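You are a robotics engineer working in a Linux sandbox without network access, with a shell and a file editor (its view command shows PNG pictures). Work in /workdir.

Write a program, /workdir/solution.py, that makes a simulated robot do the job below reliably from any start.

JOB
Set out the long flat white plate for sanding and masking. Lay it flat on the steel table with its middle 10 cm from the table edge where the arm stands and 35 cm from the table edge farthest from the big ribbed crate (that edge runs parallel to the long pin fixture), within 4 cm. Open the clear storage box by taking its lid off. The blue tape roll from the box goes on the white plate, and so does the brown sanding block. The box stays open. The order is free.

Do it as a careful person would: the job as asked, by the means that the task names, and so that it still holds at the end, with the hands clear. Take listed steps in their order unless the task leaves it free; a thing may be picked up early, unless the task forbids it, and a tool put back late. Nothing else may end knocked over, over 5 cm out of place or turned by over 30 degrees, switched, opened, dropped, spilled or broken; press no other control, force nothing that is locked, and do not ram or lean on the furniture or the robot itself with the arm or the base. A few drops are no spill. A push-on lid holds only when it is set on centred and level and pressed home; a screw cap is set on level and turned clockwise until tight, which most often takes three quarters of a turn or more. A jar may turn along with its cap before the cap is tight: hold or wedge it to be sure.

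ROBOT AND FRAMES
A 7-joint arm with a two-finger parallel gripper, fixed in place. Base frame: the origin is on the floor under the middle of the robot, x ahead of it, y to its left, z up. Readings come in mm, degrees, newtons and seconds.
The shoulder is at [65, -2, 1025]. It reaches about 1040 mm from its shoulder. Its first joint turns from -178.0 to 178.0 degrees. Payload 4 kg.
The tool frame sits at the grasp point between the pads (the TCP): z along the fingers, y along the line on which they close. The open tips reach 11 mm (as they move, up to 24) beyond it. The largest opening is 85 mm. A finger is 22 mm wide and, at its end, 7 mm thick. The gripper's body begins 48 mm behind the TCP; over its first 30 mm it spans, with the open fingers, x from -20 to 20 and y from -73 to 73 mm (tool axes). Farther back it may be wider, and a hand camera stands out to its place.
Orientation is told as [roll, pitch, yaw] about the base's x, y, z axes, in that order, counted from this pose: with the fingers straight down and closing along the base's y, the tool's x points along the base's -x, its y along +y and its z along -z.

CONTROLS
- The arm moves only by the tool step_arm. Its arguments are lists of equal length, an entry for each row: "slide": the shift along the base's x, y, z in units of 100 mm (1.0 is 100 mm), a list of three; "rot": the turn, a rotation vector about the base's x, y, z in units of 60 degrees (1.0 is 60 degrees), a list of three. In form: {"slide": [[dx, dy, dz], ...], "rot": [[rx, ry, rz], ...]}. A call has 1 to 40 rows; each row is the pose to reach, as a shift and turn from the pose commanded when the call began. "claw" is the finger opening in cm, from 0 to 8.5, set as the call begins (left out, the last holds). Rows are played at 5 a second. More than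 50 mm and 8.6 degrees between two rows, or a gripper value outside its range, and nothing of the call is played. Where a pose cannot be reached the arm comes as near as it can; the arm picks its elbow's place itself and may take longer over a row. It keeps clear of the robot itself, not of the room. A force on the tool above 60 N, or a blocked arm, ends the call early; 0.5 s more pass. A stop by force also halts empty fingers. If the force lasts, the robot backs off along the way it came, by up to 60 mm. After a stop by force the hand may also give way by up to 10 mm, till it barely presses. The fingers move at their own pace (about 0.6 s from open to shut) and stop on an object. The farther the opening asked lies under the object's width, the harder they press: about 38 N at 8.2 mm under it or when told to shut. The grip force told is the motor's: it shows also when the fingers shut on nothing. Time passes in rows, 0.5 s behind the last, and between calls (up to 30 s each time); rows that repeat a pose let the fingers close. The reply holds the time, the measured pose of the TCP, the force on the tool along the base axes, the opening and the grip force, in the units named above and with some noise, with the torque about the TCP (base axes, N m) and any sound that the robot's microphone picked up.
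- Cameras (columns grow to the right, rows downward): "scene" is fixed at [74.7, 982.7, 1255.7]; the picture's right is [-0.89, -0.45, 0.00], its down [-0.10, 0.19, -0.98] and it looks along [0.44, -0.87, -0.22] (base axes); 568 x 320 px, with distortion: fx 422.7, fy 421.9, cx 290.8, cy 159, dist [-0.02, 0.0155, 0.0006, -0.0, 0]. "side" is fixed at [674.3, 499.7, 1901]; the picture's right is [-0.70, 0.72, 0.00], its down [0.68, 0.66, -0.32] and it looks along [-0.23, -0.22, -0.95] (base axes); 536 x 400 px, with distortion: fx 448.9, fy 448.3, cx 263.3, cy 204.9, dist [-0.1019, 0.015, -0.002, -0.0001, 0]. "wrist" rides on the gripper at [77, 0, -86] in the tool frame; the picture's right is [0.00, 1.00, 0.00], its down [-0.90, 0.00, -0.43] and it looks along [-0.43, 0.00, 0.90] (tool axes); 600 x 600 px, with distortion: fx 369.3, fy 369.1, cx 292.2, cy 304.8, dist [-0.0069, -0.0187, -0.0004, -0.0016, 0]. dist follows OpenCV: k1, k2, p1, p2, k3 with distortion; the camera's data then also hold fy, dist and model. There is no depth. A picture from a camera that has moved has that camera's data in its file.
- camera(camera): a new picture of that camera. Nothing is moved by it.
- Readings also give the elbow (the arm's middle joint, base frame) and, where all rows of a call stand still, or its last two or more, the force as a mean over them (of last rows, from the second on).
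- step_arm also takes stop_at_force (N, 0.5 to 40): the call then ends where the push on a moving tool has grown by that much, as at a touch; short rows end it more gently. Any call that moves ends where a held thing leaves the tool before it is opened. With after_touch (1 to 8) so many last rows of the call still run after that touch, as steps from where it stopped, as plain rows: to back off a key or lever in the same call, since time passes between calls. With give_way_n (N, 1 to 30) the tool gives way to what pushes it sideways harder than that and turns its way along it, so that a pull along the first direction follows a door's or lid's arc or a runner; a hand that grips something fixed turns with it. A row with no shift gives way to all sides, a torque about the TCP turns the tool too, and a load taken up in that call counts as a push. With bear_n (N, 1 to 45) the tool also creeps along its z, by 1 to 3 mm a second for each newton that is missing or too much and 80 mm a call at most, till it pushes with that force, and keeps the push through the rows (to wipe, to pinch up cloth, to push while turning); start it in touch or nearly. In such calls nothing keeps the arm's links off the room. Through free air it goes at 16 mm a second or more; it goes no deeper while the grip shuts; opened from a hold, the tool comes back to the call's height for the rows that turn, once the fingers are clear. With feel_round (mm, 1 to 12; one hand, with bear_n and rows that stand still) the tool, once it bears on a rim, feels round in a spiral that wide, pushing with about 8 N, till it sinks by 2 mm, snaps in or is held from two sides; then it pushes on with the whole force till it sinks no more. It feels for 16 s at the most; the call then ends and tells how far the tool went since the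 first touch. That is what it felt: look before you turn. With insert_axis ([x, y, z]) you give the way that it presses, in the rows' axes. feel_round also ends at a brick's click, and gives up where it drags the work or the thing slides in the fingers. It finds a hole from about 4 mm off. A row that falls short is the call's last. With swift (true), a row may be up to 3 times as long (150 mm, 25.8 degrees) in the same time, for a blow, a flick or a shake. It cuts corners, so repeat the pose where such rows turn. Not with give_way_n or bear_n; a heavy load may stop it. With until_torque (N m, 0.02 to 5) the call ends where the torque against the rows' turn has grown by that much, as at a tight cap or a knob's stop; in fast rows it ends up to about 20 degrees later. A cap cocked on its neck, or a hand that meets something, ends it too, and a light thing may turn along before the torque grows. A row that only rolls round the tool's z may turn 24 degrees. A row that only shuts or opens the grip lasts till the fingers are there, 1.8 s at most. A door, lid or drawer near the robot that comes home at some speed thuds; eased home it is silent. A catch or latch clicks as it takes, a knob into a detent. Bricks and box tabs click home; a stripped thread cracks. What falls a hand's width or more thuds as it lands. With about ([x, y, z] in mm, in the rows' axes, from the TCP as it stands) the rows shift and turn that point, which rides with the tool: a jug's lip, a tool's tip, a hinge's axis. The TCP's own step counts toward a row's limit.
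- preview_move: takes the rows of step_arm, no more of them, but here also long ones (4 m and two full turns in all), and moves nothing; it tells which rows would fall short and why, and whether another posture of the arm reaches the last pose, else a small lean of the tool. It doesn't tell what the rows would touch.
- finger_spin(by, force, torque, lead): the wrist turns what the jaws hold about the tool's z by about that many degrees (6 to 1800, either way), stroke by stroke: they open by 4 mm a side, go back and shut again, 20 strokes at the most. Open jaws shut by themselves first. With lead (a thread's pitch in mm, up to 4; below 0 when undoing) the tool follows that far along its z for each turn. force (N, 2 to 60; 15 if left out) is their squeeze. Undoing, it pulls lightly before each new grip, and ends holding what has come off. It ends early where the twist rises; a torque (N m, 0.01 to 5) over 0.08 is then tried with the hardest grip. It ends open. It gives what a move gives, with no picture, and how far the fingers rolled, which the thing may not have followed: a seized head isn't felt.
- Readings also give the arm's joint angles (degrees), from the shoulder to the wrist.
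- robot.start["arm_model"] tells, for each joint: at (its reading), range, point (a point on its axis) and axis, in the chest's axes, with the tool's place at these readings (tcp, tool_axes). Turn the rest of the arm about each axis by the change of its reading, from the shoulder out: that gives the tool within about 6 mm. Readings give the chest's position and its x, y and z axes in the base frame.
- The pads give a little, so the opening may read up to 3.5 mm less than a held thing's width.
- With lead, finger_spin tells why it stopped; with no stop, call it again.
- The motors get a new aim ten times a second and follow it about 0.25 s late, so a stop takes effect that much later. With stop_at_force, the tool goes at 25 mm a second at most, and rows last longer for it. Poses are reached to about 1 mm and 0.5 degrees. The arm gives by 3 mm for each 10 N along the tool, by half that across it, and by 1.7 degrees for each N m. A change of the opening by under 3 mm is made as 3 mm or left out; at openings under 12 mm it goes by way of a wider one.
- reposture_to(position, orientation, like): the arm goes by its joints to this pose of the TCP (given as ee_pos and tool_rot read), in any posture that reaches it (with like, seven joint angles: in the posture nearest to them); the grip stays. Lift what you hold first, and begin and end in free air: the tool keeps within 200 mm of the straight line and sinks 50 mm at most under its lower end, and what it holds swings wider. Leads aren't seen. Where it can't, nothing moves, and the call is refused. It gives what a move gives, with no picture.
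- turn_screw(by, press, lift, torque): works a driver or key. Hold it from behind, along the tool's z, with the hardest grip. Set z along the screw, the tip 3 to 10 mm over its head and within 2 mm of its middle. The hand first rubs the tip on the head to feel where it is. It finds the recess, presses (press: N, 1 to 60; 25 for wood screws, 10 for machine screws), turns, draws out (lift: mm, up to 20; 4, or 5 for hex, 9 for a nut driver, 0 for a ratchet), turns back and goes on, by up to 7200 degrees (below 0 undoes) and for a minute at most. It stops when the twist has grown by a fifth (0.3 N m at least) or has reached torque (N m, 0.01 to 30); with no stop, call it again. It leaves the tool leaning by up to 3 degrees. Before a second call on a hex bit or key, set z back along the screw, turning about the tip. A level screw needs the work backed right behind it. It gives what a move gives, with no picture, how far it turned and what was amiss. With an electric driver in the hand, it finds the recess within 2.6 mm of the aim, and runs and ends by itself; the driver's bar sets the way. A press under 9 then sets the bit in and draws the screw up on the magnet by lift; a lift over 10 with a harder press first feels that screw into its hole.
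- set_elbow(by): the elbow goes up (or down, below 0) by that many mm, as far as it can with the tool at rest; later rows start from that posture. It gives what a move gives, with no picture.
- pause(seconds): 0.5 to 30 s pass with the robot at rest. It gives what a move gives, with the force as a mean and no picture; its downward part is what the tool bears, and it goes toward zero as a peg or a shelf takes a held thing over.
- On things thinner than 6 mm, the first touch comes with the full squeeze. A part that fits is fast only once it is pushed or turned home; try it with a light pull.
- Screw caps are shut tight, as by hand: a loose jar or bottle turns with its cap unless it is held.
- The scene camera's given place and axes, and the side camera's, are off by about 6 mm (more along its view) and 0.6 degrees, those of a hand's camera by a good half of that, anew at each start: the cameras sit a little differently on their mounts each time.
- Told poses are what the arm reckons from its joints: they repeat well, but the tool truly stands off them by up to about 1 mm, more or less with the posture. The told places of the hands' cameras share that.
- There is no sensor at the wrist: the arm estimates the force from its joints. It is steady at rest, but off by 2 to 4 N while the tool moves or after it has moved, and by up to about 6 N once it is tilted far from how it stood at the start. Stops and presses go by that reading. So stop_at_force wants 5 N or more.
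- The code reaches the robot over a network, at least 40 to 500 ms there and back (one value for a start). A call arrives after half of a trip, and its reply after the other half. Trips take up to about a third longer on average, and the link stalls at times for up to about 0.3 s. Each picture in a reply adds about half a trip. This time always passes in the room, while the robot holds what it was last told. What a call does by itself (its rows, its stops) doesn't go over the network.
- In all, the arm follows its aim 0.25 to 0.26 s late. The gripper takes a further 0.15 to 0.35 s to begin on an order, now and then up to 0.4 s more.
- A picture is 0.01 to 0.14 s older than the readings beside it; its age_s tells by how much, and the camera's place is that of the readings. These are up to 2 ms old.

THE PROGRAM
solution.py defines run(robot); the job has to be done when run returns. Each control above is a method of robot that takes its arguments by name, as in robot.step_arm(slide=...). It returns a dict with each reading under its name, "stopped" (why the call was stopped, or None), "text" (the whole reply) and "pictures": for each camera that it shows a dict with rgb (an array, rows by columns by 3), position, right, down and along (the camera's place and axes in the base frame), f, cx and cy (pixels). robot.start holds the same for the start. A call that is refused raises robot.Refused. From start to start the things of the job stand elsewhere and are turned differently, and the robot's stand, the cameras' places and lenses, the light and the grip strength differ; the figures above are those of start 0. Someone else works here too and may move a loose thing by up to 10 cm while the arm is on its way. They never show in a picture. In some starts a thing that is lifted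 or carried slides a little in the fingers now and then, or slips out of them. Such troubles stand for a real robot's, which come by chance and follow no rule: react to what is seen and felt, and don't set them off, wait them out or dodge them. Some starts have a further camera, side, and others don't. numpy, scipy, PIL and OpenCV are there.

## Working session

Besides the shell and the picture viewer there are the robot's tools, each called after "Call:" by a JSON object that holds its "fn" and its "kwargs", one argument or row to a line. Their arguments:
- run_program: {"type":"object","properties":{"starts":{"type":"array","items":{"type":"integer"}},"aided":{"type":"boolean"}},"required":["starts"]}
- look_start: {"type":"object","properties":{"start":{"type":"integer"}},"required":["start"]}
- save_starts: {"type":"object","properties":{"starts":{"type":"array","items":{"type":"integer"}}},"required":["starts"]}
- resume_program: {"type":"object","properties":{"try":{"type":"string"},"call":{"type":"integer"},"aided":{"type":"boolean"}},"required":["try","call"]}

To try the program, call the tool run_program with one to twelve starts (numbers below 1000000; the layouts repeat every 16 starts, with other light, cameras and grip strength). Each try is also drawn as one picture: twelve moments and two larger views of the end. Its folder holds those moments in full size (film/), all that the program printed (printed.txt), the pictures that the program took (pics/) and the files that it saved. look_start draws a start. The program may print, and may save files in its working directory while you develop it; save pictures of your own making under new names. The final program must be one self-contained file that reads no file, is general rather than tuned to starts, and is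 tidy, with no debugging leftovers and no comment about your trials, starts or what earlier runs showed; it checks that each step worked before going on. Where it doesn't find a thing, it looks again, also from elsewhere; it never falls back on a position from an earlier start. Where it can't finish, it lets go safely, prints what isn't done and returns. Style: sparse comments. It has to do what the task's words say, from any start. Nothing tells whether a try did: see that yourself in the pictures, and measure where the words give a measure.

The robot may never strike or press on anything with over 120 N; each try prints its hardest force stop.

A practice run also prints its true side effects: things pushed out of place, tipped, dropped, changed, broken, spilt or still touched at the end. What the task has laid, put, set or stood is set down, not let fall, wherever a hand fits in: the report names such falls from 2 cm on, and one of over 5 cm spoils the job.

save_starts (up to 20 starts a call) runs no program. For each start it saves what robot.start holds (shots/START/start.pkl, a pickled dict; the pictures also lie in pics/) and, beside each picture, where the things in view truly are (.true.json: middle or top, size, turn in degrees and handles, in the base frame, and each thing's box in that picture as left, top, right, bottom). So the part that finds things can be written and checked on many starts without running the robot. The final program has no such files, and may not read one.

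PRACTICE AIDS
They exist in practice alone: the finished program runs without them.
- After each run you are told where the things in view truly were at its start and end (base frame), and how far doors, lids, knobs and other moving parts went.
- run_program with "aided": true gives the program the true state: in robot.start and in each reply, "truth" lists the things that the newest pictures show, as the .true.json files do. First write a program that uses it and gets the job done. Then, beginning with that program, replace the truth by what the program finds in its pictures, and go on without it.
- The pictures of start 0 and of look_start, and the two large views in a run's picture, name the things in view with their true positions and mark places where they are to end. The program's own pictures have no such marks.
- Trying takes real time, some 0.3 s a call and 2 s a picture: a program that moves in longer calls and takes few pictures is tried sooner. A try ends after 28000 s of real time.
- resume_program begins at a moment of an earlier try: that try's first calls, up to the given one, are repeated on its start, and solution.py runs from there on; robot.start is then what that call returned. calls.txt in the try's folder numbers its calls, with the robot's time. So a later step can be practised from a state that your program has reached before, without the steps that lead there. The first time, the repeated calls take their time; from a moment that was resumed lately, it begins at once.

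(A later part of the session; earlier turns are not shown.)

```bash
cd /workdir && cat src/d_job.py
```

```text
SURVEY = ((560, 66, 1330, 32), (560, 30, 1330, 32), (480, 5, 1340, 32), (380, 35, 1270, 20))
WIDER_SURVEY = ((480, -25, 1340, 32), (620, 12, 1250, 48), (620, 48, 1250, 48), (420, 80, 1300, 24))
HOVER, LIFT = 50.0, 24.0
HAND_OUTLINE = ((151.0, 150.0, 0.0), 30.0)  # of its wide parts, and how far above a load's bottom they begin
PITCH = 36.0  # of the fingers and the lid between them, below the horizontal
GAP = 56.0  # between the rim and a lid that lies too far back on the box: room for a finger
LEANING = 12.0  # the tilt beyond which the lid no longer lies on the rim
ATTEMPTS, ROUNDS = 8, 4


def polar_pose(radius, bearing, z, lean):
    return np.r_[SHOULDER[:2] + radius * direction(bearing), z, bearing, lean, 0]


def over(xy, z, heading, lean, opening=OPEN):
    """The pose that has the fingertips above a point, reaching down to a height."""
    along, across = direction(lean)
    tip = tip_length(opening)
    return np.r_[xy - direction(heading) * tip * across, z + tip * along + 11 * abs(across), heading, lean, 0]


class Grasp(NamedTuple):
    take: np.ndarray
    put: np.ndarray
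    opening: float
    width: float


@dataclass
class LidGrip:
    """Poses that pinch a lid's long edge, one finger under its skirt and one on top."""
    hook: float  # between the fingers and the lid as they take hold
    side: int  # of the camera
    along: float = 0.0  # from the middle of the edge
    slack: float = 0.0

    def __post_init__(self):
        self.reach = LID_OVERHANG + self.slack
        self.depth = (self.reach - 0.7) / np.cos(np.radians(self.hook))
        self.wide = self.pinch(self.hook) + 16 + 1.5 * self.slack

    def pinch(self, angle):
        """The opening at which the pads meet a lid that lies at an angle to them."""
        cosine, sine = direction(angle)
        return (LID[2] + self.depth * sine) / cosine

    def pose(self, tip, heading, pitch, opening):
        """The pose that puts the tip of the lower pad at a point, the fingers pointing along the heading."""
        pose = np.r_[tip + np.r_[direction(heading + 90) * self.along, 0], heading + 90 * self.side, 0,
                     (pitch - 90) * self.side]
        return drawn_back(shifted(pose, rotation(pose)[:, 1] * self.side * opening / 2), tip_length(opening))

    def under(self, edge, heading, reach):
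        """The open hand, its lower fingertip so far beyond the edge and a little below it."""
        drop = self.depth * np.sin(np.radians(self.hook)) + 3.5 + 0.7 * self.slack
        return self.pose(edge + np.r_[direction(heading) * reach, -drop], heading, self.hook, self.wide)

    def hinged(self, edge, heading, tilt, hinge=(LID[1], 0), pitch=PITCH, opening=None):
        """The pose at the edge of a lid that is tilted about a hinge, given as (ahead, above) of that edge."""
        cosine, sine = direction(tilt)
        forward = hinge[0] * (1 - cosine) - hinge[1] * sine + self.depth * direction(pitch)[0]
        upward = hinge[1] * (1 - cosine) + hinge[0] * sine - self.depth * direction(pitch)[1]
        return self.pose(edge + np.r_[direction(heading) * forward, upward], heading, pitch,
                         opening or self.pinch(pitch - tilt))

    def opening_arc(self, edge, heading):
        """Swings the lid up about its far edge until it lies in line with the fingers."""
        ahead, end = np.r_[direction(heading), 0], min(self.hook, PITCH)
        return [self.hinged(edge + ahead * 6 * tilt / PITCH, heading, tilt, (LID[1] - 9, 8),
                            np.interp(tilt, (5, end), (self.hook, end)))
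                for tilt in np.r_[0, 0.3, 0.6, 1, 1.5, 2, 3, 4, 5, np.linspace(6, end, int(end / 1.6))]]

    def laying_arc(self, pose):
        """From a pose at which the lid's far edge has come down."""
        heading = pose[3] - 90 * self.side
        ahead = np.r_[direction(heading), 0]
        edge = (pose - self.hinged(np.zeros(3), heading, PITCH))[:3]
        return [self.hinged(edge + ahead * 20 * (1 - tilt / PITCH), heading, tilt, opening=45)
                for tilt in np.linspace(PITCH - 4.5, 5.5, 14)]


def near_edge(lid):
    """The bottom middle of the long edge that faces the robot, and the heading from there across the lid."""
    heading = facing(lid.angle + 90, azimuth(lid.xy))
    return np.r_[lid.xy - direction(heading) * LID[1] / 2, lid.bottom], heading


def box_under(lid):
    return Thing(lid.xy, TABLE_Z + BOX[2], lid.angle, BOX)


class Job:
    def __init__(self, robot):
        self.arm = Arm(robot)
        self.eye = Eye(self.arm)
        self.things = {}
        self.held = self.lid_grip = None
        self.set_down = set()

    # Looking

    def survey(self):
        """Find everything from high above."""
        self.stand_off()
        views = []
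        for places in (SURVEY, WIDER_SURVEY):
            views += self.eye.look(*(polar_pose(*place) for place in places))
            for size in (TABLE, PLATE, LID, DISH, BLOCK):
                if size not in self.things:
                    self.note(find(size, views, searches=1))
                if size == PLATE and size in self.things:
                    for view in views:
                        view.hide(self.things[PLATE])
            missing = [NAMES[size] for size in (TABLE, PLATE, LID) if size not in self.things]
            if not missing:
                lid = self.note(fit(replace(self.things[LID].level, top=LID_TOP), views, 3))
                return self.note(box_under(lid))
        raise Trouble(f'the {missing[0]} was not found')

    def note(self, thing):
        if thing:
            self.things[thing.size] = thing
            self.arm.clear_z = max(LID_TOP, *(other.peak - 6 for other in self.things.values())) + 65
        return thing

    def seek(self, size, distance):
        """Find a thing again: first where it was, then from two sides, then from all round."""
        near = self.things.get(size)
        aim = near or self.things.get(DISH if size == BLOCK else BOX, self.things[BOX])
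        views = self.eye.look(viewpoint(aim.centre, distance))
        found = find(size, views, near)
        if not found or found.tilt:
            near = found or near
            aim = near or aim
            aside = np.r_[direction(azimuth(aim.xy) + 90) * distance / 4, 0]
            views += self.eye.look(*(viewpoint(aim.centre + side * aside, distance + 60) for side in (-1, 1)))
            found = find(size, views, near) or find(size, views[1:], near)
        for places in (SURVEY, WIDER_SURVEY):
            if not found:
                views = self.eye.look(*(polar_pose(*place) for place in places))
                found = find(size, views) or find(size, views, near)
        if not found:
            raise Trouble(f'the {NAMES[size]} was not found')
        return self.note(found)

    # Room

    def others(self, *sizes):
        return [thing for size, thing in self.things.items() if size not in (TABLE, *sizes)]

    def hand_room(self, pose, opening, *sizes):
        """The least room beside or under the hand, among all things but those named."""
        points, room = pose[:3] + hand_points(opening) @ rotation(pose).T, np.inf
        for thing in self.others(*sizes):
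            beside = thing.distance(points)
            if thing.size in (BOX, DISH):
                beside = np.abs(beside) - 5
            room = min(room, np.maximum(beside, points[:, 2] - thing.height(points)).min())
        return room

    @property
    def goal(self):
        return self.things[TABLE].world([GOAL[0], -GOAL[1]])

    def plate_spot(self):
        """At the goal, clear of other things, and as nearly along the table's edge as room allows."""
        table = self.things[TABLE]
        shifts = np.array([(0, 0)] + [direction(angle) * size for angle in range(0, 360, 30) for size in (7, 14)])
        others = self.others(PLATE, *(size for size in (TAPE, BLOCK) if self.on_plate(self.things.get(size))))
        options = []
        for turn in range(-90, 90, 5):
            spots = Thing(self.goal + shifts, TABLE_Z + PLATE[2], table.angle + 90 + turn, PLATE)
            room = np.min([spots.gap(other) for other in others], axis=0)
            cost = 10 * np.maximum(0, 18 - room) + 1.5 * np.linalg.norm(shifts, axis=1) + abs(turn)
            best = cost.argmin()
            if room[best] > 4:
                options.append((cost[best], replace(spots, xy=spots.xy[best])))
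        if not options:
            raise Trouble('there is no room for the plate')
        options.sort(key=lambda option: option[0])
        if self.lid_grip or self.things[LID].top < LID_TOP - 10:
            return options[0][1]
        grip, chosen, lowest = self.choose_lid_grip(self.things[LID]), None, np.inf
        for cost, spot in options:
            if cost < lowest:
                cost += np.interp(self.lid_spot(spot, grip)[1], (-5, 4, 22), (500, 72, 0))
                if cost < lowest:
                    chosen, lowest = spot, cost
        return chosen

    def table_room(self, places, others):
        """The room that a thing would have on the table, at each of many places."""
        table = self.things[TABLE]
        depth, along = table.local(places.xy).T
        deep, long = map(places.extent, table.axes)
        overhang = np.interp(along / long, (-2.5, -0.78, -0.38, 0), (125, 10, 2, -100))
        return np.min([depth - deep / 2 - 40, TABLE[0] - depth - deep, overhang, TABLE[1] + along - long,
                       *(places.gap(other) for other in others)], axis=0)

    def lid_spot(self, plate, grip):
        """The roomiest place on the bare table where the hand can lay the lid, and how much room it has."""
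        table, box = self.things[TABLE], self.things[BOX]
        places = table.world(list(product(range(130, 460, 10), range(-800, -120, 10))))
        others = [plate] + self.others(PLATE, LID)
        options = []
        for turn in range(0, 61, 10):
            heading = table.angle + turn
            lids = Thing(places, TABLE_Z + LID[2], heading + 90, LID)
            hands = Thing(lids.world([grip.along, LID[1] / 2 + 25]), 0, heading, (50, 40, 0))
            room = np.min([self.table_room(lids, others), lids.gap(box) - 18,
                           *(hands.gap(other) - min(98, 1.5 * (other.top - TABLE_Z - 6)) for other in others)], axis=0)
            worth = np.minimum(room, 45) - 0.1 * turn - 0.02 * box.distance(places)
            options += [(worth[i], room[i], replace(lids, xy=places[i])) for i in np.flatnonzero(room > -5)]
        for _, room, spot in sorted(options, key=lambda option: -option[0]):
            poses = [grip.hinged(*near_edge(spot), tilt) for tilt in (0, PITCH)]
            if all(map(reachable, poses + [shifted(poses[1], UP * 160)])):
                return spot, room
        return None, -5

    def spot_on_plate(self, size):
        """A place on the plate that leaves its middle free, the tape to the left and the block to the right."""
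        plate = self.things[PLATE]
        angle = facing(plate.angle, 90)
        spots = [Thing(plate.xy + direction(angle) * side * along, plate.top + size[2], angle, size)
                 for side in ((1, -1) if size == TAPE else (-1, 1)) for along in (size[0] / 2 + 20, 150, 20)]
        return max(spots, key=lambda spot: min(20, *(spot.gap(other) for other in self.others(PLATE, size))))

    def on_plate(self, thing):
        plate = self.things[PLATE]
        return bool(thing) and plate.distance(thing.xy) < -15 and abs(thing.bottom - plate.top) < 14

    # Carrying the plate, the tape and the block

    def grasp(self, thing, spot):
        """The best way to take a thing and set it on a spot: across its middle, or the roll by its wall."""
        bearing = azimuth(thing.xy)
        turns = range(0, 360, 15) if thing.round else (0, 180)
        there = azimuth(spot.xy) if thing.round else facing(spot.angle, azimuth(spot.xy) + 20)
        height = 0 if thing.size == PLATE else 0.4 * thing.size[2]
        pinches = [(0, OPEN, thing.size[1])] + [(side * 31, 40, 14) for side in (-1, 1) if thing.round]
        options = []
        for (aside, opening, width), turn, lean in product(pinches, turns, range(-30, 41, 2)):
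            take, put = (over(place.xy + direction(heading + 90) * aside, place.bottom + height, heading, lean, opening)
                         for place, heading in ((thing, thing.angle + turn), (spot, there)))
            grasp = Grasp(tilted(take, thing), put, opening, width)
            options.append((abs(lean) + abs(grasp.take[3] - bearing - 10) / 6 + 2 * abs(aside), grasp))
        beneath = [size for size in (PLATE, LID) if self.bears(size, thing)]
        best, lowest = None, np.inf
        for cost, grasp in sorted(options, key=lambda option: option[0]):
            poses = grasp.take, drawn_back(grasp.take, HOVER)
            higher = shifted(grasp.take, UP * 80), shifted(grasp.put, UP * 80)
            if cost < lowest and all(map(reachable, (*poses, grasp.put, *higher))):
                room = min(16, *(self.hand_room(pose, grasp.opening, thing.size, *beneath) for pose in poses))
                if room > -3 and cost + 4 * (16 - room) < lowest:
                    best, lowest = grasp, cost + 4 * (16 - room)
        if best is None:
            raise Crowded(f'the hand cannot get at the {NAMES[thing.size]}')
        return best

    def bears(self, size, thing):
        base = self.things[size]
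        return base.distance(thing.xy) < 0 and base.top < thing.top

    def over_corner(self, take, put):
        """The pose square to the lid's corner, from which both halves of the plate leave the lid together."""
        lid = self.things[LID]
        signs = np.sign(lid.local(put))
        heading = facing(lid.angle - 45 * signs.prod(), (take[3] + put[3]) / 2)
        return np.r_[lid.world(signs * (np.divide(LID[:2], 2) - 8)), take[2], heading, take[4:]]

    def carrying_path(self, thing, spot, take, put):
        """Poses that keep the load a little above whatever is under it, ending just above the spot."""
        goals = [self.over_corner(take, put), put] if thing.size == PLATE and self.bears(LID, thing) else [put]
        poses = take[None]
        for goal in goals:
            way = goal - poses[-1]
            count = int(max(np.linalg.norm(way[:2]) / 20, abs(way[3]) / 4)) + 2
            poses = np.vstack([poses, np.linspace(poses[-1], goal, count)[1:]])
        steps = np.arange(len(poses))
        shares = steps / steps[-1]
        others = [other for other in self.others(thing.size) if thing.size != PLATE or not self.on_plate(other)]
        floors = np.where(steps, spot.bottom, max(spot.bottom, thing.bottom))
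        for other, (outline, above) in product(others, ((thing.size, 0), HAND_OUTLINE)):
            gaps = np.array([Thing(pose[:2], 0, pose[3], outline).gap(other) for pose in poses])
            margins = np.minimum(max(gaps[0], 0) + 6 * steps, max(gaps[-1], 0) + 6 * steps[::-1]) - 2
            floors = np.maximum(floors, np.where(gaps < np.minimum(margins, 22), other.peak - above, 0))
        bottoms = np.max(floors - 22 * np.abs(np.subtract.outer(steps, steps)), axis=1) + LIFT
        poses[:, 2] = bottoms + (thing.peak - thing.top) * (1 - shares) + put[2] - spot.bottom
        return [*(raised(pose, pose[2]) for pose in poses), shifted(put, UP * LIFT)]

    def close_in(self, thing, spot):
        """Hover over a thing until it is seen right under the fingers."""
        for _ in range(4):
            seen = find(thing.size, self.eye.look(drawn_back(self.grasp(thing, spot).take, HOVER)), thing)
            if not seen:
                break
            seen, shift = self.note(seen), np.linalg.norm(seen.centre - thing.centre)
            if shift < 7:
                if not thing.tilt and not seen.tilt and thing.round:
                    seen.angle = thing.angle
                return seen
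            thing = seen
        raise Trouble(f'the {NAMES[thing.size]} is no longer where it was')

    def transfer(self, thing, spot):
        arm, name = self.arm, NAMES[thing.size]
        try:
            thing = self.close_in(thing, spot)
            take, put, opening, width = self.grasp(thing, spot)
        except Crowded:
            return self.push_free(self.things[thing.size], 45)
        if abs(arm.opening - opening) > 3:
            arm.grip(opening)
        arm.approach(drawn_back(take, thing.size[2] * 0.6 + 16))
        touched = arm.feel(drawn_back(take, -6 if thing.size == PLATE else 0))
        height = (arm.pose - take)[:3] @ thing.frame[:, 2]
        if height > (3.5 if thing.size == PLATE else 6):
            raise Trouble(f'a finger landed on something beside the {name}')
        if thing.size == PLATE:  # the tips grow longer as they close
            growth = tip_length(PLATE[1]) - tip_length(OPEN)
            arm.move(drawn_back(arm.pose, growth - 0.3 if touched else 6))
        seen = find(thing.size, self.eye.look(), thing, searches=0)
        if not seen or np.linalg.norm(seen.xy - thing.xy) > 12:
            raise Trouble(f'the {name} is no longer where it was')
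        self.set_down.discard(thing.size)
        self.held = thing
        arm.grip(0)
        if abs(arm.opening - width) > 6:
            raise Trouble(f'the {name} is not between the fingers')
        arm.move(drawn_back(arm.pose, 15 if thing.size == PLATE else 30), step=10)
        path = self.carrying_path(thing, spot, arm.pose, put)
        arm.move(raised(arm.pose, path[0][2]), step=14)
        arm.follow(path[1:], step=30 if thing.size == PLATE else 42)
        if not arm.feel(shifted(put, UP * -14)) or arm.pose[2] > put[2] + 16 or abs(arm.opening - width) > 6:
            raise Trouble(f'the {name} did not come to rest in its place')
        arm.grip(opening)
        self.held = None
        self.note(spot)
        self.set_down.add(thing.size)
        arm.move(shifted(drawn_back(arm.pose, 20), UP * 25), step=15)
        if opening < OPEN:
            arm.grip(OPEN)

    # The lid

    def choose_lid_grip(self, lid, least=PITCH):
        """The flattest grip within reach: mid-edge, or on a leaning lid as near to there as the hand has room."""
        edge, heading = near_edge(lid)
        downhill = np.degrees(np.arcsin(lid.frame[:2, 2] @ direction(heading)))
        leaning = lid.tilt > LEANING
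        places = sorted(range(-160, 161, 20), key=abs) if leaning else [0]
        for along, side, hook in product(places, (1, -1), np.arange(max(least - downhill, 6), 53 - downhill, 2)):
            grip = LidGrip(hook, side, along, 10 * leaning)
            deep, *arc = (tilted(pose, lid) for pose in (grip.under(edge, heading, grip.reach),
                                                         *grip.opening_arc(edge, heading)))
            if (all(map(reachable, (deep, drawn_back(deep, 30), *arc, shifted(arc[-1], UP * 40)))) and
                    (not leaning or deep[2] > TABLE_Z + 70 and self.hand_room(deep, grip.wide, LID) > 4)):
                return grip
        raise Crowded('the hand cannot get at the lid')

    def hook_lid(self, lid, grip):
        """Put one finger under the lid's near edge. Returns the edge as it was felt."""
        arm = self.arm
        edge, heading = near_edge(lid)
        entry, deep = (tilted(grip.under(edge, heading, reach), lid) for reach in (4, grip.reach + 4))
        arm.reposture(raised(drawn_back(entry, HOVER), arm.clear_z + 110))
        seen = fit(lid, self.eye.look(), 3)
        if np.linalg.norm(seen.xy - lid.xy) > 22:
            raise Trouble('the lid is no longer where it was')
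        arm.move(shifted(drawn_back(entry, HOVER), UP * 40), claw=grip.wide / 10)
        arm.approach(drawn_back(entry, HOVER))
        if arm.feel(entry, 8) and np.linalg.norm((arm.pose - entry)[:3]) > 6:
            raise Trouble('a finger did not get under the lid')
        if arm.feel(deep, 5):
            reach = max(6, 4 + (arm.pose - entry)[:3] @ (deep - entry)[:3] / grip.reach)
            return edge + np.r_[direction(heading) * min(reach - grip.reach, 4), 0]
        return edge

    def lift_lid(self, lid, grip):
        """Pinch the lid's near edge, swing it up about its far edge, and lay it on the table."""
        arm = self.arm
        spot, _ = self.lid_spot(self.things[PLATE], grip)
        if spot is None:
            raise Trouble('there is no room for the lid')
        heading = near_edge(lid)[1]
        arc = [tilted(pose, lid) for pose in grip.opening_arc(self.hook_lid(lid, grip), heading)]
        arm.move(arc[0], step=4)
        self.held, self.lid_grip = lid, grip
        arm.grip(0)
        arm.play(arc[1:])
        if abs(arm.opening - LID[2]) > 5:
            raise Trouble('the lid is not between the fingers')
        down = grip.hinged(*near_edge(spot), PITCH)
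        down = shifted(down, np.r_[direction(near_edge(spot)[1]) * -15, 0])
        high = down[2] + BOX[2] + 35
        free = at_height(shifted(arm.pose, np.r_[direction(heading) * 4, 0]), max(arm.pose[2] + 39, high - 15))
        back = np.r_[free[:2] - direction(heading) * 60, high, facing(heading + 90 * grip.side, down[3], 360), down[4:]]
        arm.follow([free, back], step=14)
        arm.move(at_height(down, high), step=45)
        arm.move(shifted(down, UP * 30))
        arm.feel(down)
        self.lay_lid()
        self.note(spot)
        self.stand_off()

    def lay_lid(self):
        """Let the lid's near edge down on the lower finger, then draw the finger out."""
        arm = self.arm
        ahead = np.r_[direction(arm.pose[3] - 90 * self.lid_grip.side), 0]
        arc = self.lid_grip.laying_arc(arm.pose)
        arm.grip(45)
        if not arm.play(arc, stop_at_force=10):
            arm.feel(shifted(arm.pose, UP * -28), 5)
        self.held = None
        arm.move(shifted(arm.pose, ahead * -(self.lid_grip.reach + 19) + UP * 1.5), step=4)
        arm.move(shifted(arm.pose, ahead * -15 + UP * 80))

    # Pushing what has fallen

    def pushing_poses(self, thing, shift, along):
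        """Where the closed fingertips begin and end a push on a thing's side, or None if they have no room."""
        way, aim = shift / np.linalg.norm(shift), thing.world([along, 0])
        reach = thing.size[0] / 2 if thing.round else 0.5 / np.max(np.abs(thing.axes @ way) / thing.size[:2])
        contact, start = aim - way * reach, aim - way * (reach + 28)
        floor = max([TABLE_Z] + [other.height(contact) for other in self.others(thing.size)
                                 if other.distance([start, contact]).min() < 14])
        z = max(thing.height(contact) - 14, floor + 2.5)
        for lean, turn in product(range(0, 41, 8), (0, 90, -90)):
            first, last = (over(xy, z, azimuth(start) + turn, lean, 0) for xy in (start, contact - way * 11 + shift))
            if (z < thing.height(contact) - 2 and all(map(reachable, (first, last, shifted(first, UP * 80)))) and
                    min(self.hand_room(pose, 0, thing.size) for pose in (first, (first + last) / 2, last)) > 2):
                return first, last
        return None

    def push(self, thing, shifts):
        """Push a thing by the first of some shifts that the hand has room for."""
        arm = self.arm
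        places = (0, 80, -80, 130, -130) if thing.size == PLATE else (0,)
        poses = next(filter(None, (self.pushing_poses(thing, *push) for push in product(shifts, places))), None)
        if not poses:
            raise Trouble(f'the hand cannot get at the {NAMES[thing.size]}')
        arm.move(raised(arm.pose, arm.clear_z))
        arm.grip(0)
        arm.travel(poses[0])
        self.set_down.discard(thing.size)
        arm.move(poses[1], step=5, stop_at_force=12)
        stroke = (arm.pose - poses[0])[:3]
        self.note(thing.moved(stroke))
        arm.move(shifted(arm.pose, UP * 40 - stroke * 0.1))
        self.stand_off()

    def push_free(self, thing, wanted):
        """Push a thing the shortest way to where it has the wanted room all round."""
        if self.things[BOX].distance(thing.xy) < 0 and thing.bottom < TABLE_Z + BOX[2] - 10:
            raise Trouble(f'the hand cannot get at the {NAMES[thing.size]} in the box')
        part, turns = thing, range(0, 360, 15)
        if thing.size == PLATE:  # only its middle needs room
            part, turns = replace(thing, size=(60, *PLATE[1:])), (90, -90)
        shifts = np.array([direction(thing.angle + turn) * length for length in range(20, 240, 20) for turn in turns])
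        now, halfway, room = (self.table_room(replace(part, xy=thing.xy + shifts * share), self.others(thing.size))
                              for share in (0, 0.5, 1))
        order = np.argsort(0.05 * np.linalg.norm(shifts, axis=1) - np.minimum(room, wanted))
        self.push(thing, [shifts[i] for i in order if room[i] > now[i] + 5 and halfway[i] > min(now[i], 0) - 5])

    # The steps: each looks first, and returns True if it finds nothing to do

    def lay_plate(self):
        plate = self.seek(PLATE, 330)
        if np.linalg.norm(plate.xy - self.goal) < 24 and plate.peak < TABLE_Z + PLATE[2] + 5:
            if PLATE in self.set_down or self.on_plate(self.things.get(TAPE)):
                self.note(replace(plate, top=TABLE_Z + PLATE[2]))
                return True
        return self.transfer(plate, self.plate_spot())

    def open_box(self):
        lid = self.seek(LID, 400)
        if lid.peak < TABLE_Z + 70:
            return lid.gap(self.things[PLATE]) > 0 or self.push_free(lid, 15)
        if not lid.tilt and abs(lid.top - LID_TOP) < 6:
            lid = self.note(replace(lid, top=LID_TOP))
            if not self.lid_grip:
                self.note(box_under(lid))
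        edge, heading = near_edge(lid)
        overhang = self.things[BOX].distance(edge)
        if lid.tilt > LEANING or overhang > 3:
            try:
                return self.lift_lid(lid, self.choose_lid_grip(lid))
            except Crowded:
                if self.things[BOX].distance(lid.xy) > 40:  # it leans against the outside of the box
                    return True
                raise
        if overhang < 5 - GAP:
            return self.lift_lid(lid, self.choose_lid_grip(lid, 50))
        return self.push(lid, [direction(heading) * (GAP + 5 + overhang)])

    def put_on_plate(self, size):
        thing = self.seek(size, 280)
        if size in self.set_down and self.on_plate(thing):
            return True
        return self.transfer(thing, self.spot_on_plate(size))

    # Keeping order

    def stand_off(self):
        """Open the hand, high up and in the arm's usual posture."""
        self.arm.move(raised(self.arm.pose, self.arm.clear_z + 110), 40)
        self.arm.grip(OPEN)
        self.arm.reposture(polar_pose(480, np.clip(azimuth(self.arm.pose), -10, 66), 1300, 24))

    def release(self):
        """Set down what is still held, and take note of where it has got to."""
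        arm, thing = self.arm, self.held
        if not thing:
            return
        self.held = None
        thing.xy = arm.pose[:2] + (rotation(arm.pose)[:2, 2] * LID[1] / 1.6 if thing.size == LID else 0)
        arm.grip(0)
        if arm.opening > 6:
            with suppress(Trouble):
                arm.feel(at_height(arm.pose, TABLE_Z))
            if thing.size == LID:
                self.lay_lid()
            else:
                arm.grip(OPEN)

    def let_go(self):
        for stage in (self.release, lambda: self.arm.move(drawn_back(self.arm.pose, 45), step=10), self.stand_off):
            with suppress(Trouble):
                stage()

    def achieve(self, step):
        """Repeat a step until it finds nothing to do. Returns how many attempts that took, or None if it fails."""
        for attempt in range(ATTEMPTS):
            try:
                if step():
                    return attempt
            except Trouble as trouble:
                print(f'Interrupted: {trouble}')
                self.let_go()
        return None

    def run(self):
        """Go through the steps until a whole round finds nothing to do. Returns the steps that are not done."""
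        steps = {'laying the plate out': self.lay_plate, 'taking the lid off': self.open_box,
                 'putting the tape roll on the plate': lambda: self.put_on_plate(TAPE),
                 'putting the sanding block on the plate': lambda: self.put_on_plate(BLOCK)}
        failed, worked = [], []
        if self.achieve(self.survey) is None:
            return list(steps)
        for _ in range(ROUNDS):
            worked = []
            for name, step in steps.items():
                attempts = 0 if name in failed else self.achieve(step)
                if attempts is None and step == self.lay_plate:
                    return list(steps)
                if attempts != 0:
                    (worked if attempts else failed).append(name)
            if not worked:
                break
        return failed + worked


def run(robot):
    undone = Job(robot).run()
    print('Not done: ' + '; '.join(undone) if undone else 'Done.')
```

```bash
cd /workdir && cat src/b_arm.py; cat t15.py; cat t17.py; ls runs/064_start520007 runs/064_start520007/pics
```

```text
def rotation(pose):
    return Rotation.from_euler('ZXY', [pose[3], pose[5], -pose[4]], degrees=True).as_matrix() @ FLIP


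def as_pose(position, matrix):
    heading, roll, lean = Rotation.from_matrix(matrix @ FLIP).as_euler('ZXY', degrees=True)
    return np.r_[position, facing(heading, azimuth(position), 360), -lean, roll]


def tilted(pose, thing):
    """A pose that was planned for a level thing, tipped along with that thing."""
    tip = thing.frame @ thing.level.frame.T
    return as_pose(thing.centre + tip @ (pose[:3] - thing.centre), tip @ rotation(pose))


def shifted(pose, offset):
    return np.r_[pose[:3] + offset, pose[3:]]


def drawn_back(pose, distance):
    return shifted(pose, rotation(pose)[:, 2] * -distance)


def at_height(pose, z):
    return np.r_[pose[:2], z, pose[3:]]


def tip_length(opening):
    return np.interp(opening, [0, 20, 40, 60, 76, 85], [24.2, 23.8, 22, 18.5, 14.5, 11])


@cache
def hand_points(opening):
    """Points all through the fingers, their links, the gripper's body and its camera, in the tool frame."""
    half, tip = opening / 2, tip_length(opening)
    parts = (((-11, 11), (half, half + 9), (tip - 12, tip)), ((-11, 11), (half, half + 18), (tip - 30, tip - 12)),
             ((-15, 15), (half, half + 30), (-48, tip - 30)), ((-20, 20), (0, 73), (-78, -48)),
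             ((-40, 40), (0, 42), (-150, -80)), ((40, 97), (0, 28), (-130, -84)))
    points = np.array([point for part in parts for point in product(
        *(np.linspace(low, high, int((high - low) / 9) + 2) for low, high in part))])
    return np.vstack([points, points * [1, -1, 1]])


def reachable(pose):
    """Whether the arm gets there with its elbow up, its wrist bent and some range to spare."""
    fingers = rotation(pose)[:, 2]
    wrist = pose[:3] - HAND * fingers - SHOULDER
    span = np.linalg.norm(wrist)
    if not 255 < span < 722 or np.hypot(*wrist[:2]) < 130 or abs(pose[3] - azimuth(pose)) > 150:
        return False
    line = wrist / span
    rise = UP - line * line[2]
    along = (UPPER_ARM ** 2 - FOREARM ** 2 + span ** 2) / (2 * span)
    elbow = line * along + rise / np.linalg.norm(rise) * np.sqrt(UPPER_ARM ** 2 - along ** 2)
    return np.cos(np.radians(111)) < (wrist - elbow) @ fingers / FOREARM < np.cos(np.radians(13))


def raised(pose, z):
    """The pose at a height of z or more, moved radially, and at need tipped outward, to bring it within reach."""
    high = at_height(pose, max(z, pose[2]))
    outward = np.r_[direction(azimuth(pose)), 0]
    tips = (Rotation.from_rotvec(np.cross(outward, UP) * angle, degrees=True).as_matrix() for angle in range(0, 41, 10))
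    options = (as_pose(high[:3] + outward * shift, tip @ rotation(pose))
               for tip in tips for shift in sorted(range(-200, 201, 10), key=abs))
    return next(filter(reachable, options), high)


def viewpoint(target, distance, heading=None):
    """A pose whose camera sees the target above the fingers, as steeply as reach allows."""
    heading = azimuth(target) if heading is None else heading
    for scale in (1, 0.85, 0.7):
        for lean in sorted(range(-10, 70, 4), key=lambda value: abs(value - 20)):
            pose = np.array([0, 0, 0, heading, lean, 0], float)
            pose[:3] = target - rotation(pose) @ (CAMERA_PLACE + CAMERA_AIM * distance * scale)
            if reachable(pose):
                return pose
    raise Trouble('no viewpoint within reach')


class Arm:
    def __init__(self, robot):
        self.robot = robot
        self.reading = robot.start
        self.clear_z = LID_TOP + 65

    @property
    def pose(self):
        matrix = Rotation.from_euler('xyz', self.reading['tool_rot'], degrees=True).as_matrix() @ ZERO_ROTATION
        return as_pose(np.array(self.reading['ee_pos'], float), matrix)

    @property
    def opening(self):
        return self.reading['grip_width']

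    def call(self, control, **arguments):
        """Run a control. True if it ended at a touch that was asked for."""
        try:
            self.reading = control(**arguments)
        except self.robot.Refused as refusal:
            raise Refusal(f'a move was refused: {refusal}') from refusal
        reason = self.reading['stopped']
        if reason and 'as much as was asked' not in reason:
            raise Trouble(reason)
        return bool(reason)

    def play(self, poses, **options):
        start = self.pose
        turns = [Rotation.from_matrix(rotation(pose) @ rotation(start).T).as_rotvec(degrees=True) for pose in poses]
        touched = self.call(self.robot.step_arm, slide=[((pose[:3] - start[:3]) / 100).tolist() for pose in poses],
                            rot=[(turn / 60).tolist() for turn in turns], **options)
        if not touched and np.linalg.norm(self.pose[:3] - poses[-1][:3]) > 12:
            raise Trouble('the arm fell short of a pose')
        return touched

    def follow(self, path, step=30.0, **options):
        """Go through poses at an even pace, with a gentle start and end."""
        path = np.array([self.pose, *path])
        changes = np.diff(path, axis=0)
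        rows = np.maximum(np.linalg.norm(changes[:, :3], axis=1) / step, np.abs(changes[:, 3:]).sum(axis=1) / 5.5)
        marks = np.r_[0, np.cumsum(rows + 1e-6)]
        count = int(marks[-1]) + 1
        shares = np.arange(1, count + 1) / count
        if count > 3 and 'stop_at_force' not in options:
            shares = np.r_[0.3 / count, shares[:-1], 1 - 0.3 / count, 1]
        poses = np.array([np.interp(shares * marks[-1], marks, column) for column in path.T]).T
        return any(self.play(poses[first:first + 36], **options) for first in range(0, len(poses), 36))

    def move(self, goal, step=30.0, **options):
        return self.follow([goal], step, **options)

    def feel(self, goal, force=6.0):
        """Go slowly toward a pose. True if something was touched on the way."""
        return self.move(goal, step=4.0, stop_at_force=force)

    def reposture(self, goal):
        """Go to a pose, if possible with the elbow up and the joints near the middle of their ranges."""
        bearing = azimuth(goal)
        angles = Rotation.from_matrix(rotation(goal) @ ZERO_ROTATION).as_euler('xyz', degrees=True)
        fingers_down = -np.degrees(np.arcsin(rotation(goal)[2, 2]))
        joints = [bearing, 15, 0, 80, 0, max(25, fingers_down), goal[3] - bearing]
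        try:
            self.call(self.robot.reposture_to, position=goal[:3].tolist(), orientation=angles.tolist(), like=joints)
        except Refusal:
            self.move(goal, 40)

    def approach(self, goal):
        """Go to a pose close to things, touching none of them."""
        if self.move(goal, step=10.0, stop_at_force=10.0):
            raise Trouble('the hand met something on its way')

    def travel(self, goal):
        """Go to a pose by way of a height that clears what stands on the table."""
        if self.pose[2] < self.clear_z - 3:
            self.move(raised(self.pose, self.clear_z), 40)
        self.move(raised(goal, self.clear_z), 40)
        if goal[2] < self.clear_z:
            self.approach(goal)

    def grip(self, opening):
        self.play([self.pose] * 3, claw=opening / 10)

    def picture(self):
        self.call(self.robot.pause, seconds=0.5)
        return self.robot.camera(camera='wrist')['pictures']['wrist']


import json,numpy as np,glob,sys
from PIL import Image
exec(open(sys.argv[1]).read())
D='runs/064_start520007/pics/'
names=sorted(int(f[-14:-11]) for f in glob.glob(D+'*_wrist.json') if len(f)==len(D)+14)[1:9]
def load(n):
    p=D+'%03d_wrist'%n
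    d=json.load(open(p+'.json')); d['rgb']=np.array(Image.open(p+'.png').convert('RGB')); return View(d,85.)
vs=[load(n) for n in names]
e=mount_error(vs[:4]); print(names,e.round(2))
neutral=np.median([v.colours[:300,:,:2] for v in vs[:4]],axis=(0,1,2))
for v in vs: v.mount(e); v.mask_hand(); v.neutral=neutral
p=find(PLATE,vs[:4],searches=1); print(p)
for v in vs: v.hide(p)
true=Thing(np.array([589.,185]),1035,96,LID)
for V in (vs[:4],vs):
    f=fit(true,V,4); t,c=support(f,V,1.0)
    print('true fit',f.centre.round(),round(f.angle),'support',round(t/c,2),'merit',round(merit(f,V),2))
    for s in next(outline_starts(LID,V,None)):
        r=refined(s,V); t,c=support(r,V,1.0); print('  ',s.centre.round(),s.angle,'->',r.centre.round(),round(r.angle),round(r.tilt),round(t/c,2),round(merit(r,V),2))
for v in vs:
    sh=face_values(f,v,v.colours[...,2]); t,c=support(f,[v],1.0)
    print(len(sh), round(t/max(c,1),2), len(sh) and (np.mean(sh<np.median(sh)-0.3).round(2), np.percentile(sh,[5,25,50,75,95]).round(2)))
W=Image.new('RGB',(1200,800))
for i,v in enumerate(vs[:6]):
    im=v.rgb.astype(np.uint8).copy()
    for q in v.project(f.centre+EDGES[LID][::4,:3]@f.frame.T): cv2.circle(im,tuple(int(x) for x in q),1,(255,0,0),-1)
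    W.paste(Image.fromarray(im).resize((400,400)),(i%3*400,i//3*400))
W.save('v/f7.png')
import glob,numpy as np,sys,json
from PIL import Image
np.set_printoptions(suppress=True)
rows={}
for p in sorted(glob.glob('shots/*/pics/000_wrist.png'))+[p for p in sorted(glob.glob('runs/*/pics/000_wrist.png')) if int(p[5:8]) in (25,37,38,39,40,46,57,63,64) or int(p[5:8])>64]:
    n=int(p.split('/')[1].split('start')[-1]); a=np.array(Image.open(p).convert('RGB')).astype(float)
    j=json.load(open(p[:-3]+'json'))
    rows[n]=((a[:400].min(axis=2)>=250).mean(),np.median(a[450:500,60:110]),np.median(a[:400]),*j['position'])
print(len(rows))
for n,r in sorted(rows.items(),key=lambda x:-x[1][0])[:int(sys.argv[1])]: print(n,n%16,np.round(r,2))
print(np.percentile(np.array(list(rows.values())),[0,5,50,95,100],axis=0).round(2))
runs/064_start520007:
calls.txt
film
film.png
pics
printed.txt
solution.py

runs/064_start520007/pics:
000_scene.json
000_scene.png
000_side.json
000_side.png
000_wrist.json
000_wrist.png
008_wrist.json
008_wrist.png
011_wrist.json
011_wrist.png
015_wrist.json
015_wrist.png
019_wrist.json
019_wrist.png
023_wrist.json
023_wrist.png
027_wrist.json
027_wrist.png
030_wrist.json
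030_wrist.png
034_wrist.json
034_wrist.png
046_wrist.json
046_wrist.png
050_wrist.json
050_wrist.png
054_wrist.json
054_wrist.png
057_wrist.json
057_wrist.png
061_wrist.json
061_wrist.png
064_wrist.json
064_wrist.png
068_wrist.json
068_wrist.png
072_wrist.json
072_wrist.png
084_wrist.json
084_wrist.png
087_wrist.json
087_wrist.png
091_wrist.json
091_wrist.png
094_wrist.json
094_wrist.png
098_wrist.json
098_wrist.png
101_wrist.json
101_wrist.png
104_wrist.json
104_wrist.png
108_wrist.json
108_wrist.png
119_wrist.json
119_wrist.png
123_wrist.json
123_wrist.png
126_wrist.json
126_wrist.png
129_wrist.json
129_wrist.png
133_wrist.json
133_wrist.png
136_wrist.json
136_wrist.png
139_wrist.json
139_wrist.png
143_wrist.json
143_wrist.png
154_wrist.json
154_wrist.png
157_wrist.json
157_wrist.png
161_wrist.json
161_wrist.png
164_wrist.json
164_wrist.png
168_wrist.json
168_wrist.png
171_wrist.json
171_wrist.png
174_wrist.json
174_wrist.png
177_wrist.json
177_wrist.png
188_wrist.json
188_wrist.png
191_wrist.json
191_wrist.png
194_wrist.json
194_wrist.png
198_wrist.json
198_wrist.png
201_wrist.json
201_wrist.png
204_wrist.json
204_wrist.png
208_wrist.json
208_wrist.png
211_wrist.json
211_wrist.png
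222_wrist.json
222_wrist.png
225_wrist.json
225_wrist.png
228_wrist.json
228_wrist.png
232_wrist.json
232_wrist.png
235_wrist.json
235_wrist.png
238_wrist.json
238_wrist.png
241_wrist.json
241_wrist.png
245_wrist.json
245_wrist.png
256_wrist.json
256_wrist.png
259_wrist.json
259_wrist.png
262_wrist.json
262_wrist.png
265_wrist.json
265_wrist.png
269_wrist.json
269_wrist.png
272_wrist.json
272_wrist.png
275_wrist.json
275_wrist.png
278_wrist.json
278_wrist.png
```

```bash
cd /workdir && python3 - <<'E'
from PIL import Image
D='runs/064_start520007/pics/'
W=Image.new('RGB',(1600,1200))
for i,n in enumerate([0,8,11,15,19,23,27,30,34]):
    W.paste(Image.open(D+'%03d_wrist.png'%n).convert('RGB').resize((400,400)),(i%4*400,i//4*400))
W.paste(Image.open(D+'000_side.png').convert('RGB'),(400,800))
W.paste(Image.open(D+'000_scene.png').convert('RGB'),(1000,800))
W.save('v/o1.png')
E
cat runs/064_start520007/pics/008_wrist.json; nproc; python3 t17.py 12
```

```text
{"position": [295.0, 529.4, 1443.4], "right": [0.9122, -0.4097, 0.0019], "down": [-0.407, -0.9066, -0.1119], "along": [0.0475, 0.1013, -0.9938], "f": 369.3, "cx": 292.2, "cy": 304.8, "fy": 369.1, "dist": [-0.0069, -0.0187, -0.0004, -0.0016, 0], "model": "radial", "age_s": 0.031}2
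141
520007 7 [   0.38   43.    215.    298.7    21.3  1253.9 ]
8327 7 [   0.11   28.    181.    277.3   328.2  1253.7 ]
372255 15 [   0.11   27.    168.    298.4   229.3  1310.8 ]
11 11 [   0.09   23.    156.    270.8   145.3  1336.8 ]
323 3 [   0.08   25.    172.    339.9   193.1  1280.1 ]
520004 4 [   0.08   24.    163.    287.8    94.8  1254.1 ]
70000 0 [   0.07   29.    157.    298.9    13.9  1254.3 ]
10569 9 [   0.06   24.    154.    274.3   297.9  1281.3 ]
520010 10 [   0.06   23.    133.    298.7   -17.1  1253.8 ]
1601 1 [   0.06   24.    154.    304.4   257.5  1283.6 ]
410002 2 [   0.06   23.    156.    295.7    58.1  1254.1 ]
17 1 [   0.06   29.    155.    296.5   -52.2  1253.9 ]
[[   0.     11.     90.     51.6  -172.6  1252.  ]
 [   0.     18.     99.     89.5  -102.9  1253.7 ]
 [   0.     23.    126.    281.5   167.   1254.2 ]
 [   0.06   33.    157.    333.3   337.2  1313.5 ]
 [   0.38   43.    215.    360.8   354.3  1346.2 ]]
```

View /workdir/v/o1.png

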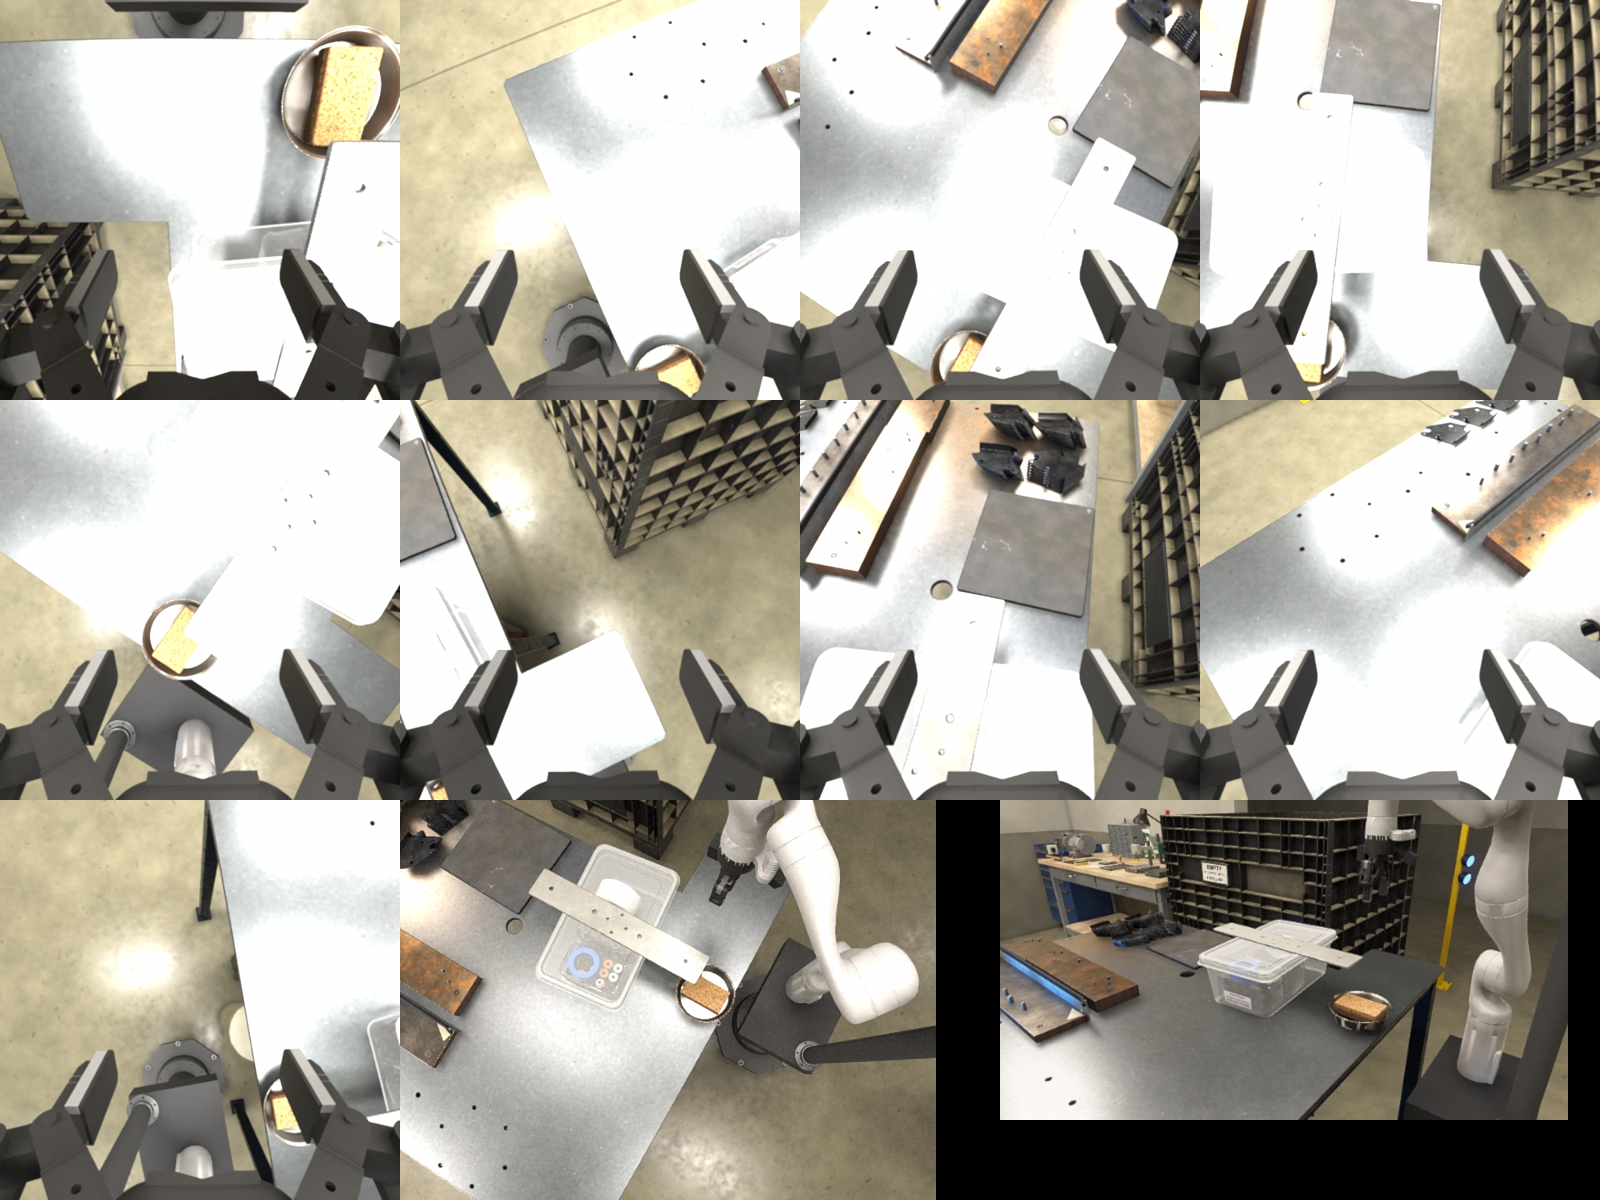

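Call:
{"fn": "save_starts", "kwargs": {
  "starts": [520007]
}}

```text
shots/520007: start.pkl, pics/000_scene.true.json, pics/000_wrist.true.json, pics/000_side.true.json
```

```bash
cd /workdir && cat src/dev.py | head -95; cat mkx.sh; ls; ls runs | tail -20; df -h . | tail -1
```

```text
import json as _json, sys as _sys, traceback as _tb, time as _time
_LOG = []
_SEEN = {}
_DROP = None
_TN = {PLATE: 'flat white plate', LID: 'storage box lid', BOX: 'clear storage box', TAPE: 'tape roll', BLOCK: 'sanding block', DISH: 'steel parts dish'}
def _job():
    f = _sys._getframe(2)
    while f:
        if isinstance(f.f_locals.get('self'), Job): return f.f_locals['self'], '%s:%d' % (f.f_code.co_name, f.f_lineno)
        f = f.f_back
    return None, ''
class _Spy:
    def __init__(s, robot):
        s.r = robot; s.start = robot.start; s.Refused = robot.Refused; s.n = 0; s.f = open('trace.txt', 'w'); s.true = {}; s.note(robot.start); s.last = robot.start
        s.rng = np.random.default_rng(int(np.asarray(robot.start['pictures']['wrist']['rgb']).sum()) if robot.start.get('pictures') else 0)
        s.drops = {size: [size, s.rng.uniform(lo, hi)] for size, lo, hi in _DROP or []}
        if _DROP: print('drops', {NAMES[k]: round(v[1]) for k, v in s.drops.items()}, file=s.f)
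    def note(s, r):
        for t in r.get('truth', []):
            s.true[t['name']] = t
            if 'yaw' in t and 'centre' in t and t['name'] not in ('sealed pack of bushes', 'hard rubber pad'):
                key = (tuple(t['centre']), t['yaw'], t['tilt'])
                old = _SEEN.get(t['name'])
                if old is None or np.abs(np.subtract(old[0], key[0])).max() > 1.5 or abs(wrap(old[1] - key[1])) > 1.5 or abs(old[2] - key[2]) > 1.5:
                    _SEEN[t['name']] = key; print('      TRUE', t['name'], *key, file=s.f)
    def __getattr__(s, name):
        def call(**kw):
            job, w = _job()
            try:
                cut = None; s.drop = job and job.held and s.drops.get(job.held.size)
                if s.drop and name == 'step_arm' and job.held and job.held.size == s.drop[0] and 'claw' not in kw and s.last['grip_width'] < 80 and not (s.drop[0] == LID and len(kw['slide']) == 30 and s.last['grip_width'] > 22):
                    way = np.cumsum(np.linalg.norm(np.diff(np.vstack([[0, 0, 0], kw['slide']]), axis=0), axis=1)) * 100
                    if way[-1] > s.drop[1]: cut = int(np.searchsorted(way, s.drop[1])) + 1
                    s.drop[1] -= way[-1]
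                if cut:
                    del s.drops[s.drop[0]]
                    cut = max(1, cut - 2)
                    s.r.step_arm(**dict(kw, slide=kw['slide'][:cut], rot=kw['rot'][:cut]))
                    still = dict(slide=[[0, 0, 0]] * 4, rot=[[0, 0, 0]] * 4)
                    rest = list(range(cut, min(cut + 4, len(kw['slide'])))) or [cut - 1]
                    R = lambda v: Rotation.from_rotvec(np.multiply(v, 60), degrees=True)
                    s.r.step_arm(claw=min(8.5, s.last['grip_width'] / 10 + 1.2), slide=[np.subtract(kw['slide'][i], kw['slide'][cut - 1]).tolist() for i in rest],
                                 rot=[((R(kw['rot'][i]) * R(kw['rot'][cut - 1]).inv()).as_rotvec(degrees=True) / 60).tolist() for i in rest],
                                 **{k: v for k, v in kw.items() if k == 'stop_at_force'})
                    r = dict(s.r.step_arm(claw=0, **still), stopped='EMULATED the held thing left the tool'); s.n += 2
                else: r = getattr(s.r, name)(**kw)
            except s.Refused as e:
                print('REFUSED', w, name, str(e)[:200], file=s.f); s.f.flush(); raise
            s.n += 1
            if name == 'camera':
                _LOG.append(dict(n=s.n, where=w, truth=r.get('truth'), ee_pos=s.last['ee_pos'], tool_rot=s.last['tool_rot'], w=s.last['grip_width']))
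                _json.dump(_LOG, open('log.json', 'w')); print(s.n, w, 'camera', len(_LOG) - 1, file=s.f)
            elif 'ee_pos' in r:
                s.last = r
                extra = [(k, v) for k, v in r.items() if k not in ('stopped', 'text', 'time', 'ee_pos', 'tool_rot', 'force', 'mean force', 'ft_torque', 'grip_width', 'grasp_force', 'joint angles', 'elbow', 'chest position', 'chest axes', 'truth', 'pictures', 'stopped in row', "joints allow a turn about the tool's z of", 'arm_model')]
                print(s.n, w, name[:5], len(kw.get('slide', [])), 't', r['time'], r['ee_pos'], [round(v) for v in r['tool_rot']], 'F', r['force'], 'w', r['grip_width'], 'q', [round(v) for v in r['joint angles']], ('TOUCH' if 'as much as' in (r['stopped'] or '') else (r['stopped'] or '')[:90]), str([e for e in extra if 'stopped' not in e[0]] or '')[:200], file=s.f)
            s.note(r)
            s.f.flush()
            return r
        return call
_find = find
def find(size, views, near=None, searches=2):
    t0 = _time.time(); f = _find(size, views, near, searches); t = _SPY.true.get(_TN.get(size))
    text = 'None'
    if f:
        text = '%.0f,%.0f,%.0f a%.0f s%.0f b%.0f q%.2f' % (*f.centre, f.angle, f.slope, f.bank, merit(f, views))
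        if t:
            e = f.centre - f.frame[:, 2] * size[2] / 2 - t['centre']
            text += ' err %.0f,%.0f,%.0f tilt %.0f' % (*e, f.tilt - t['tilt']) + (' BAD' if np.abs(e).max() > 10 else '')
    print('      FIND', NAMES[size], len(views), text, '%.1fs' % (_time.time() - t0), file=_SPY.f); _SPY.f.flush()
    return f
_run = run
def run(robot):
    global _SPY
    _SPY = _Spy(robot)
    try: _run(_SPY)
    except Exception:
        print('CRASH', _tb.format_exc().strip().split('\n')[-1], [(f.name, f.lineno) for f in _tb.extract_tb(_sys.exc_info()[2])][2:])
        _SPY.camera(camera='wrist')
_survey = Job.survey
def _dev_survey(self):
    r = _survey(self)
    t = _SPY.true.get('clear storage box')
    if t and np.linalg.norm(self.things[BOX].xy - t['centre'][:2]) > 20:
        self.note(Thing(np.array(t['centre'][:2], float), 1026.0, t['yaw'] + 90, BOX)); self.lid_grip = LidGrip(36, 1)
        print('dev: box from truth')
    return r
Job.survey = _dev_survey
#!/bin/bash
# mkx.sh experiment.py : job code + spy + experiment
cd /workdir/src; cat a_head.py b_arm.py c_eye.py d_job.py ../$1 dev.py > ../solution.py; python3 -m py_compile ../solution.py
__pycache__
ds.py
e1.py
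e10.py
e11.py
e12.py
e13.py
e14.py
e2.py
e3.py
e4.py
e5.py
e6.py
e7.py
e8.py
e9.py
ed.py
ev.py
exp.py
exp2.py
falls.py
final_v1.py
final_v2.py
final_v3.py
final_v4.py
geo.py
k1.py
kin.py
ks.py
lib0.py
mk.sh
mkd.sh
mkx.sh
mont.py
pics
plan2.py
plan3.py
plan4.py
plan5.py
plan6.py
plan_test.py
pv.py
reach.py
runs
sd.sh
shots
sm.sh
solution.py
src
src_old
src_old2
src_old3
src_old4
src_old5
src_old6
start0
summ.py
summ2.py
t1.py
t10.py
t11.py
t12.py
t13.py
t14.py
t15.py
t16.py
t17.py
t2.py
t3.py
t4.py
t5.py
t6.py
t7.py
t8.py
t9.py
tq.sh
tr.sh
tz.sh
v
x1.py
x2.py
059_start410002
060_start410002
061_start410002
062_start410002
063_start520000
063_start520001
063_start520002
063_start520005
063_start520006
063_start520008
063_start520009
063_start520011
063_start520013
063_start520015
064_start520003
064_start520004
064_start520007
064_start520010
064_start520012
064_start520014
/dev/vda        252G  6.0G   76G   8% /
```

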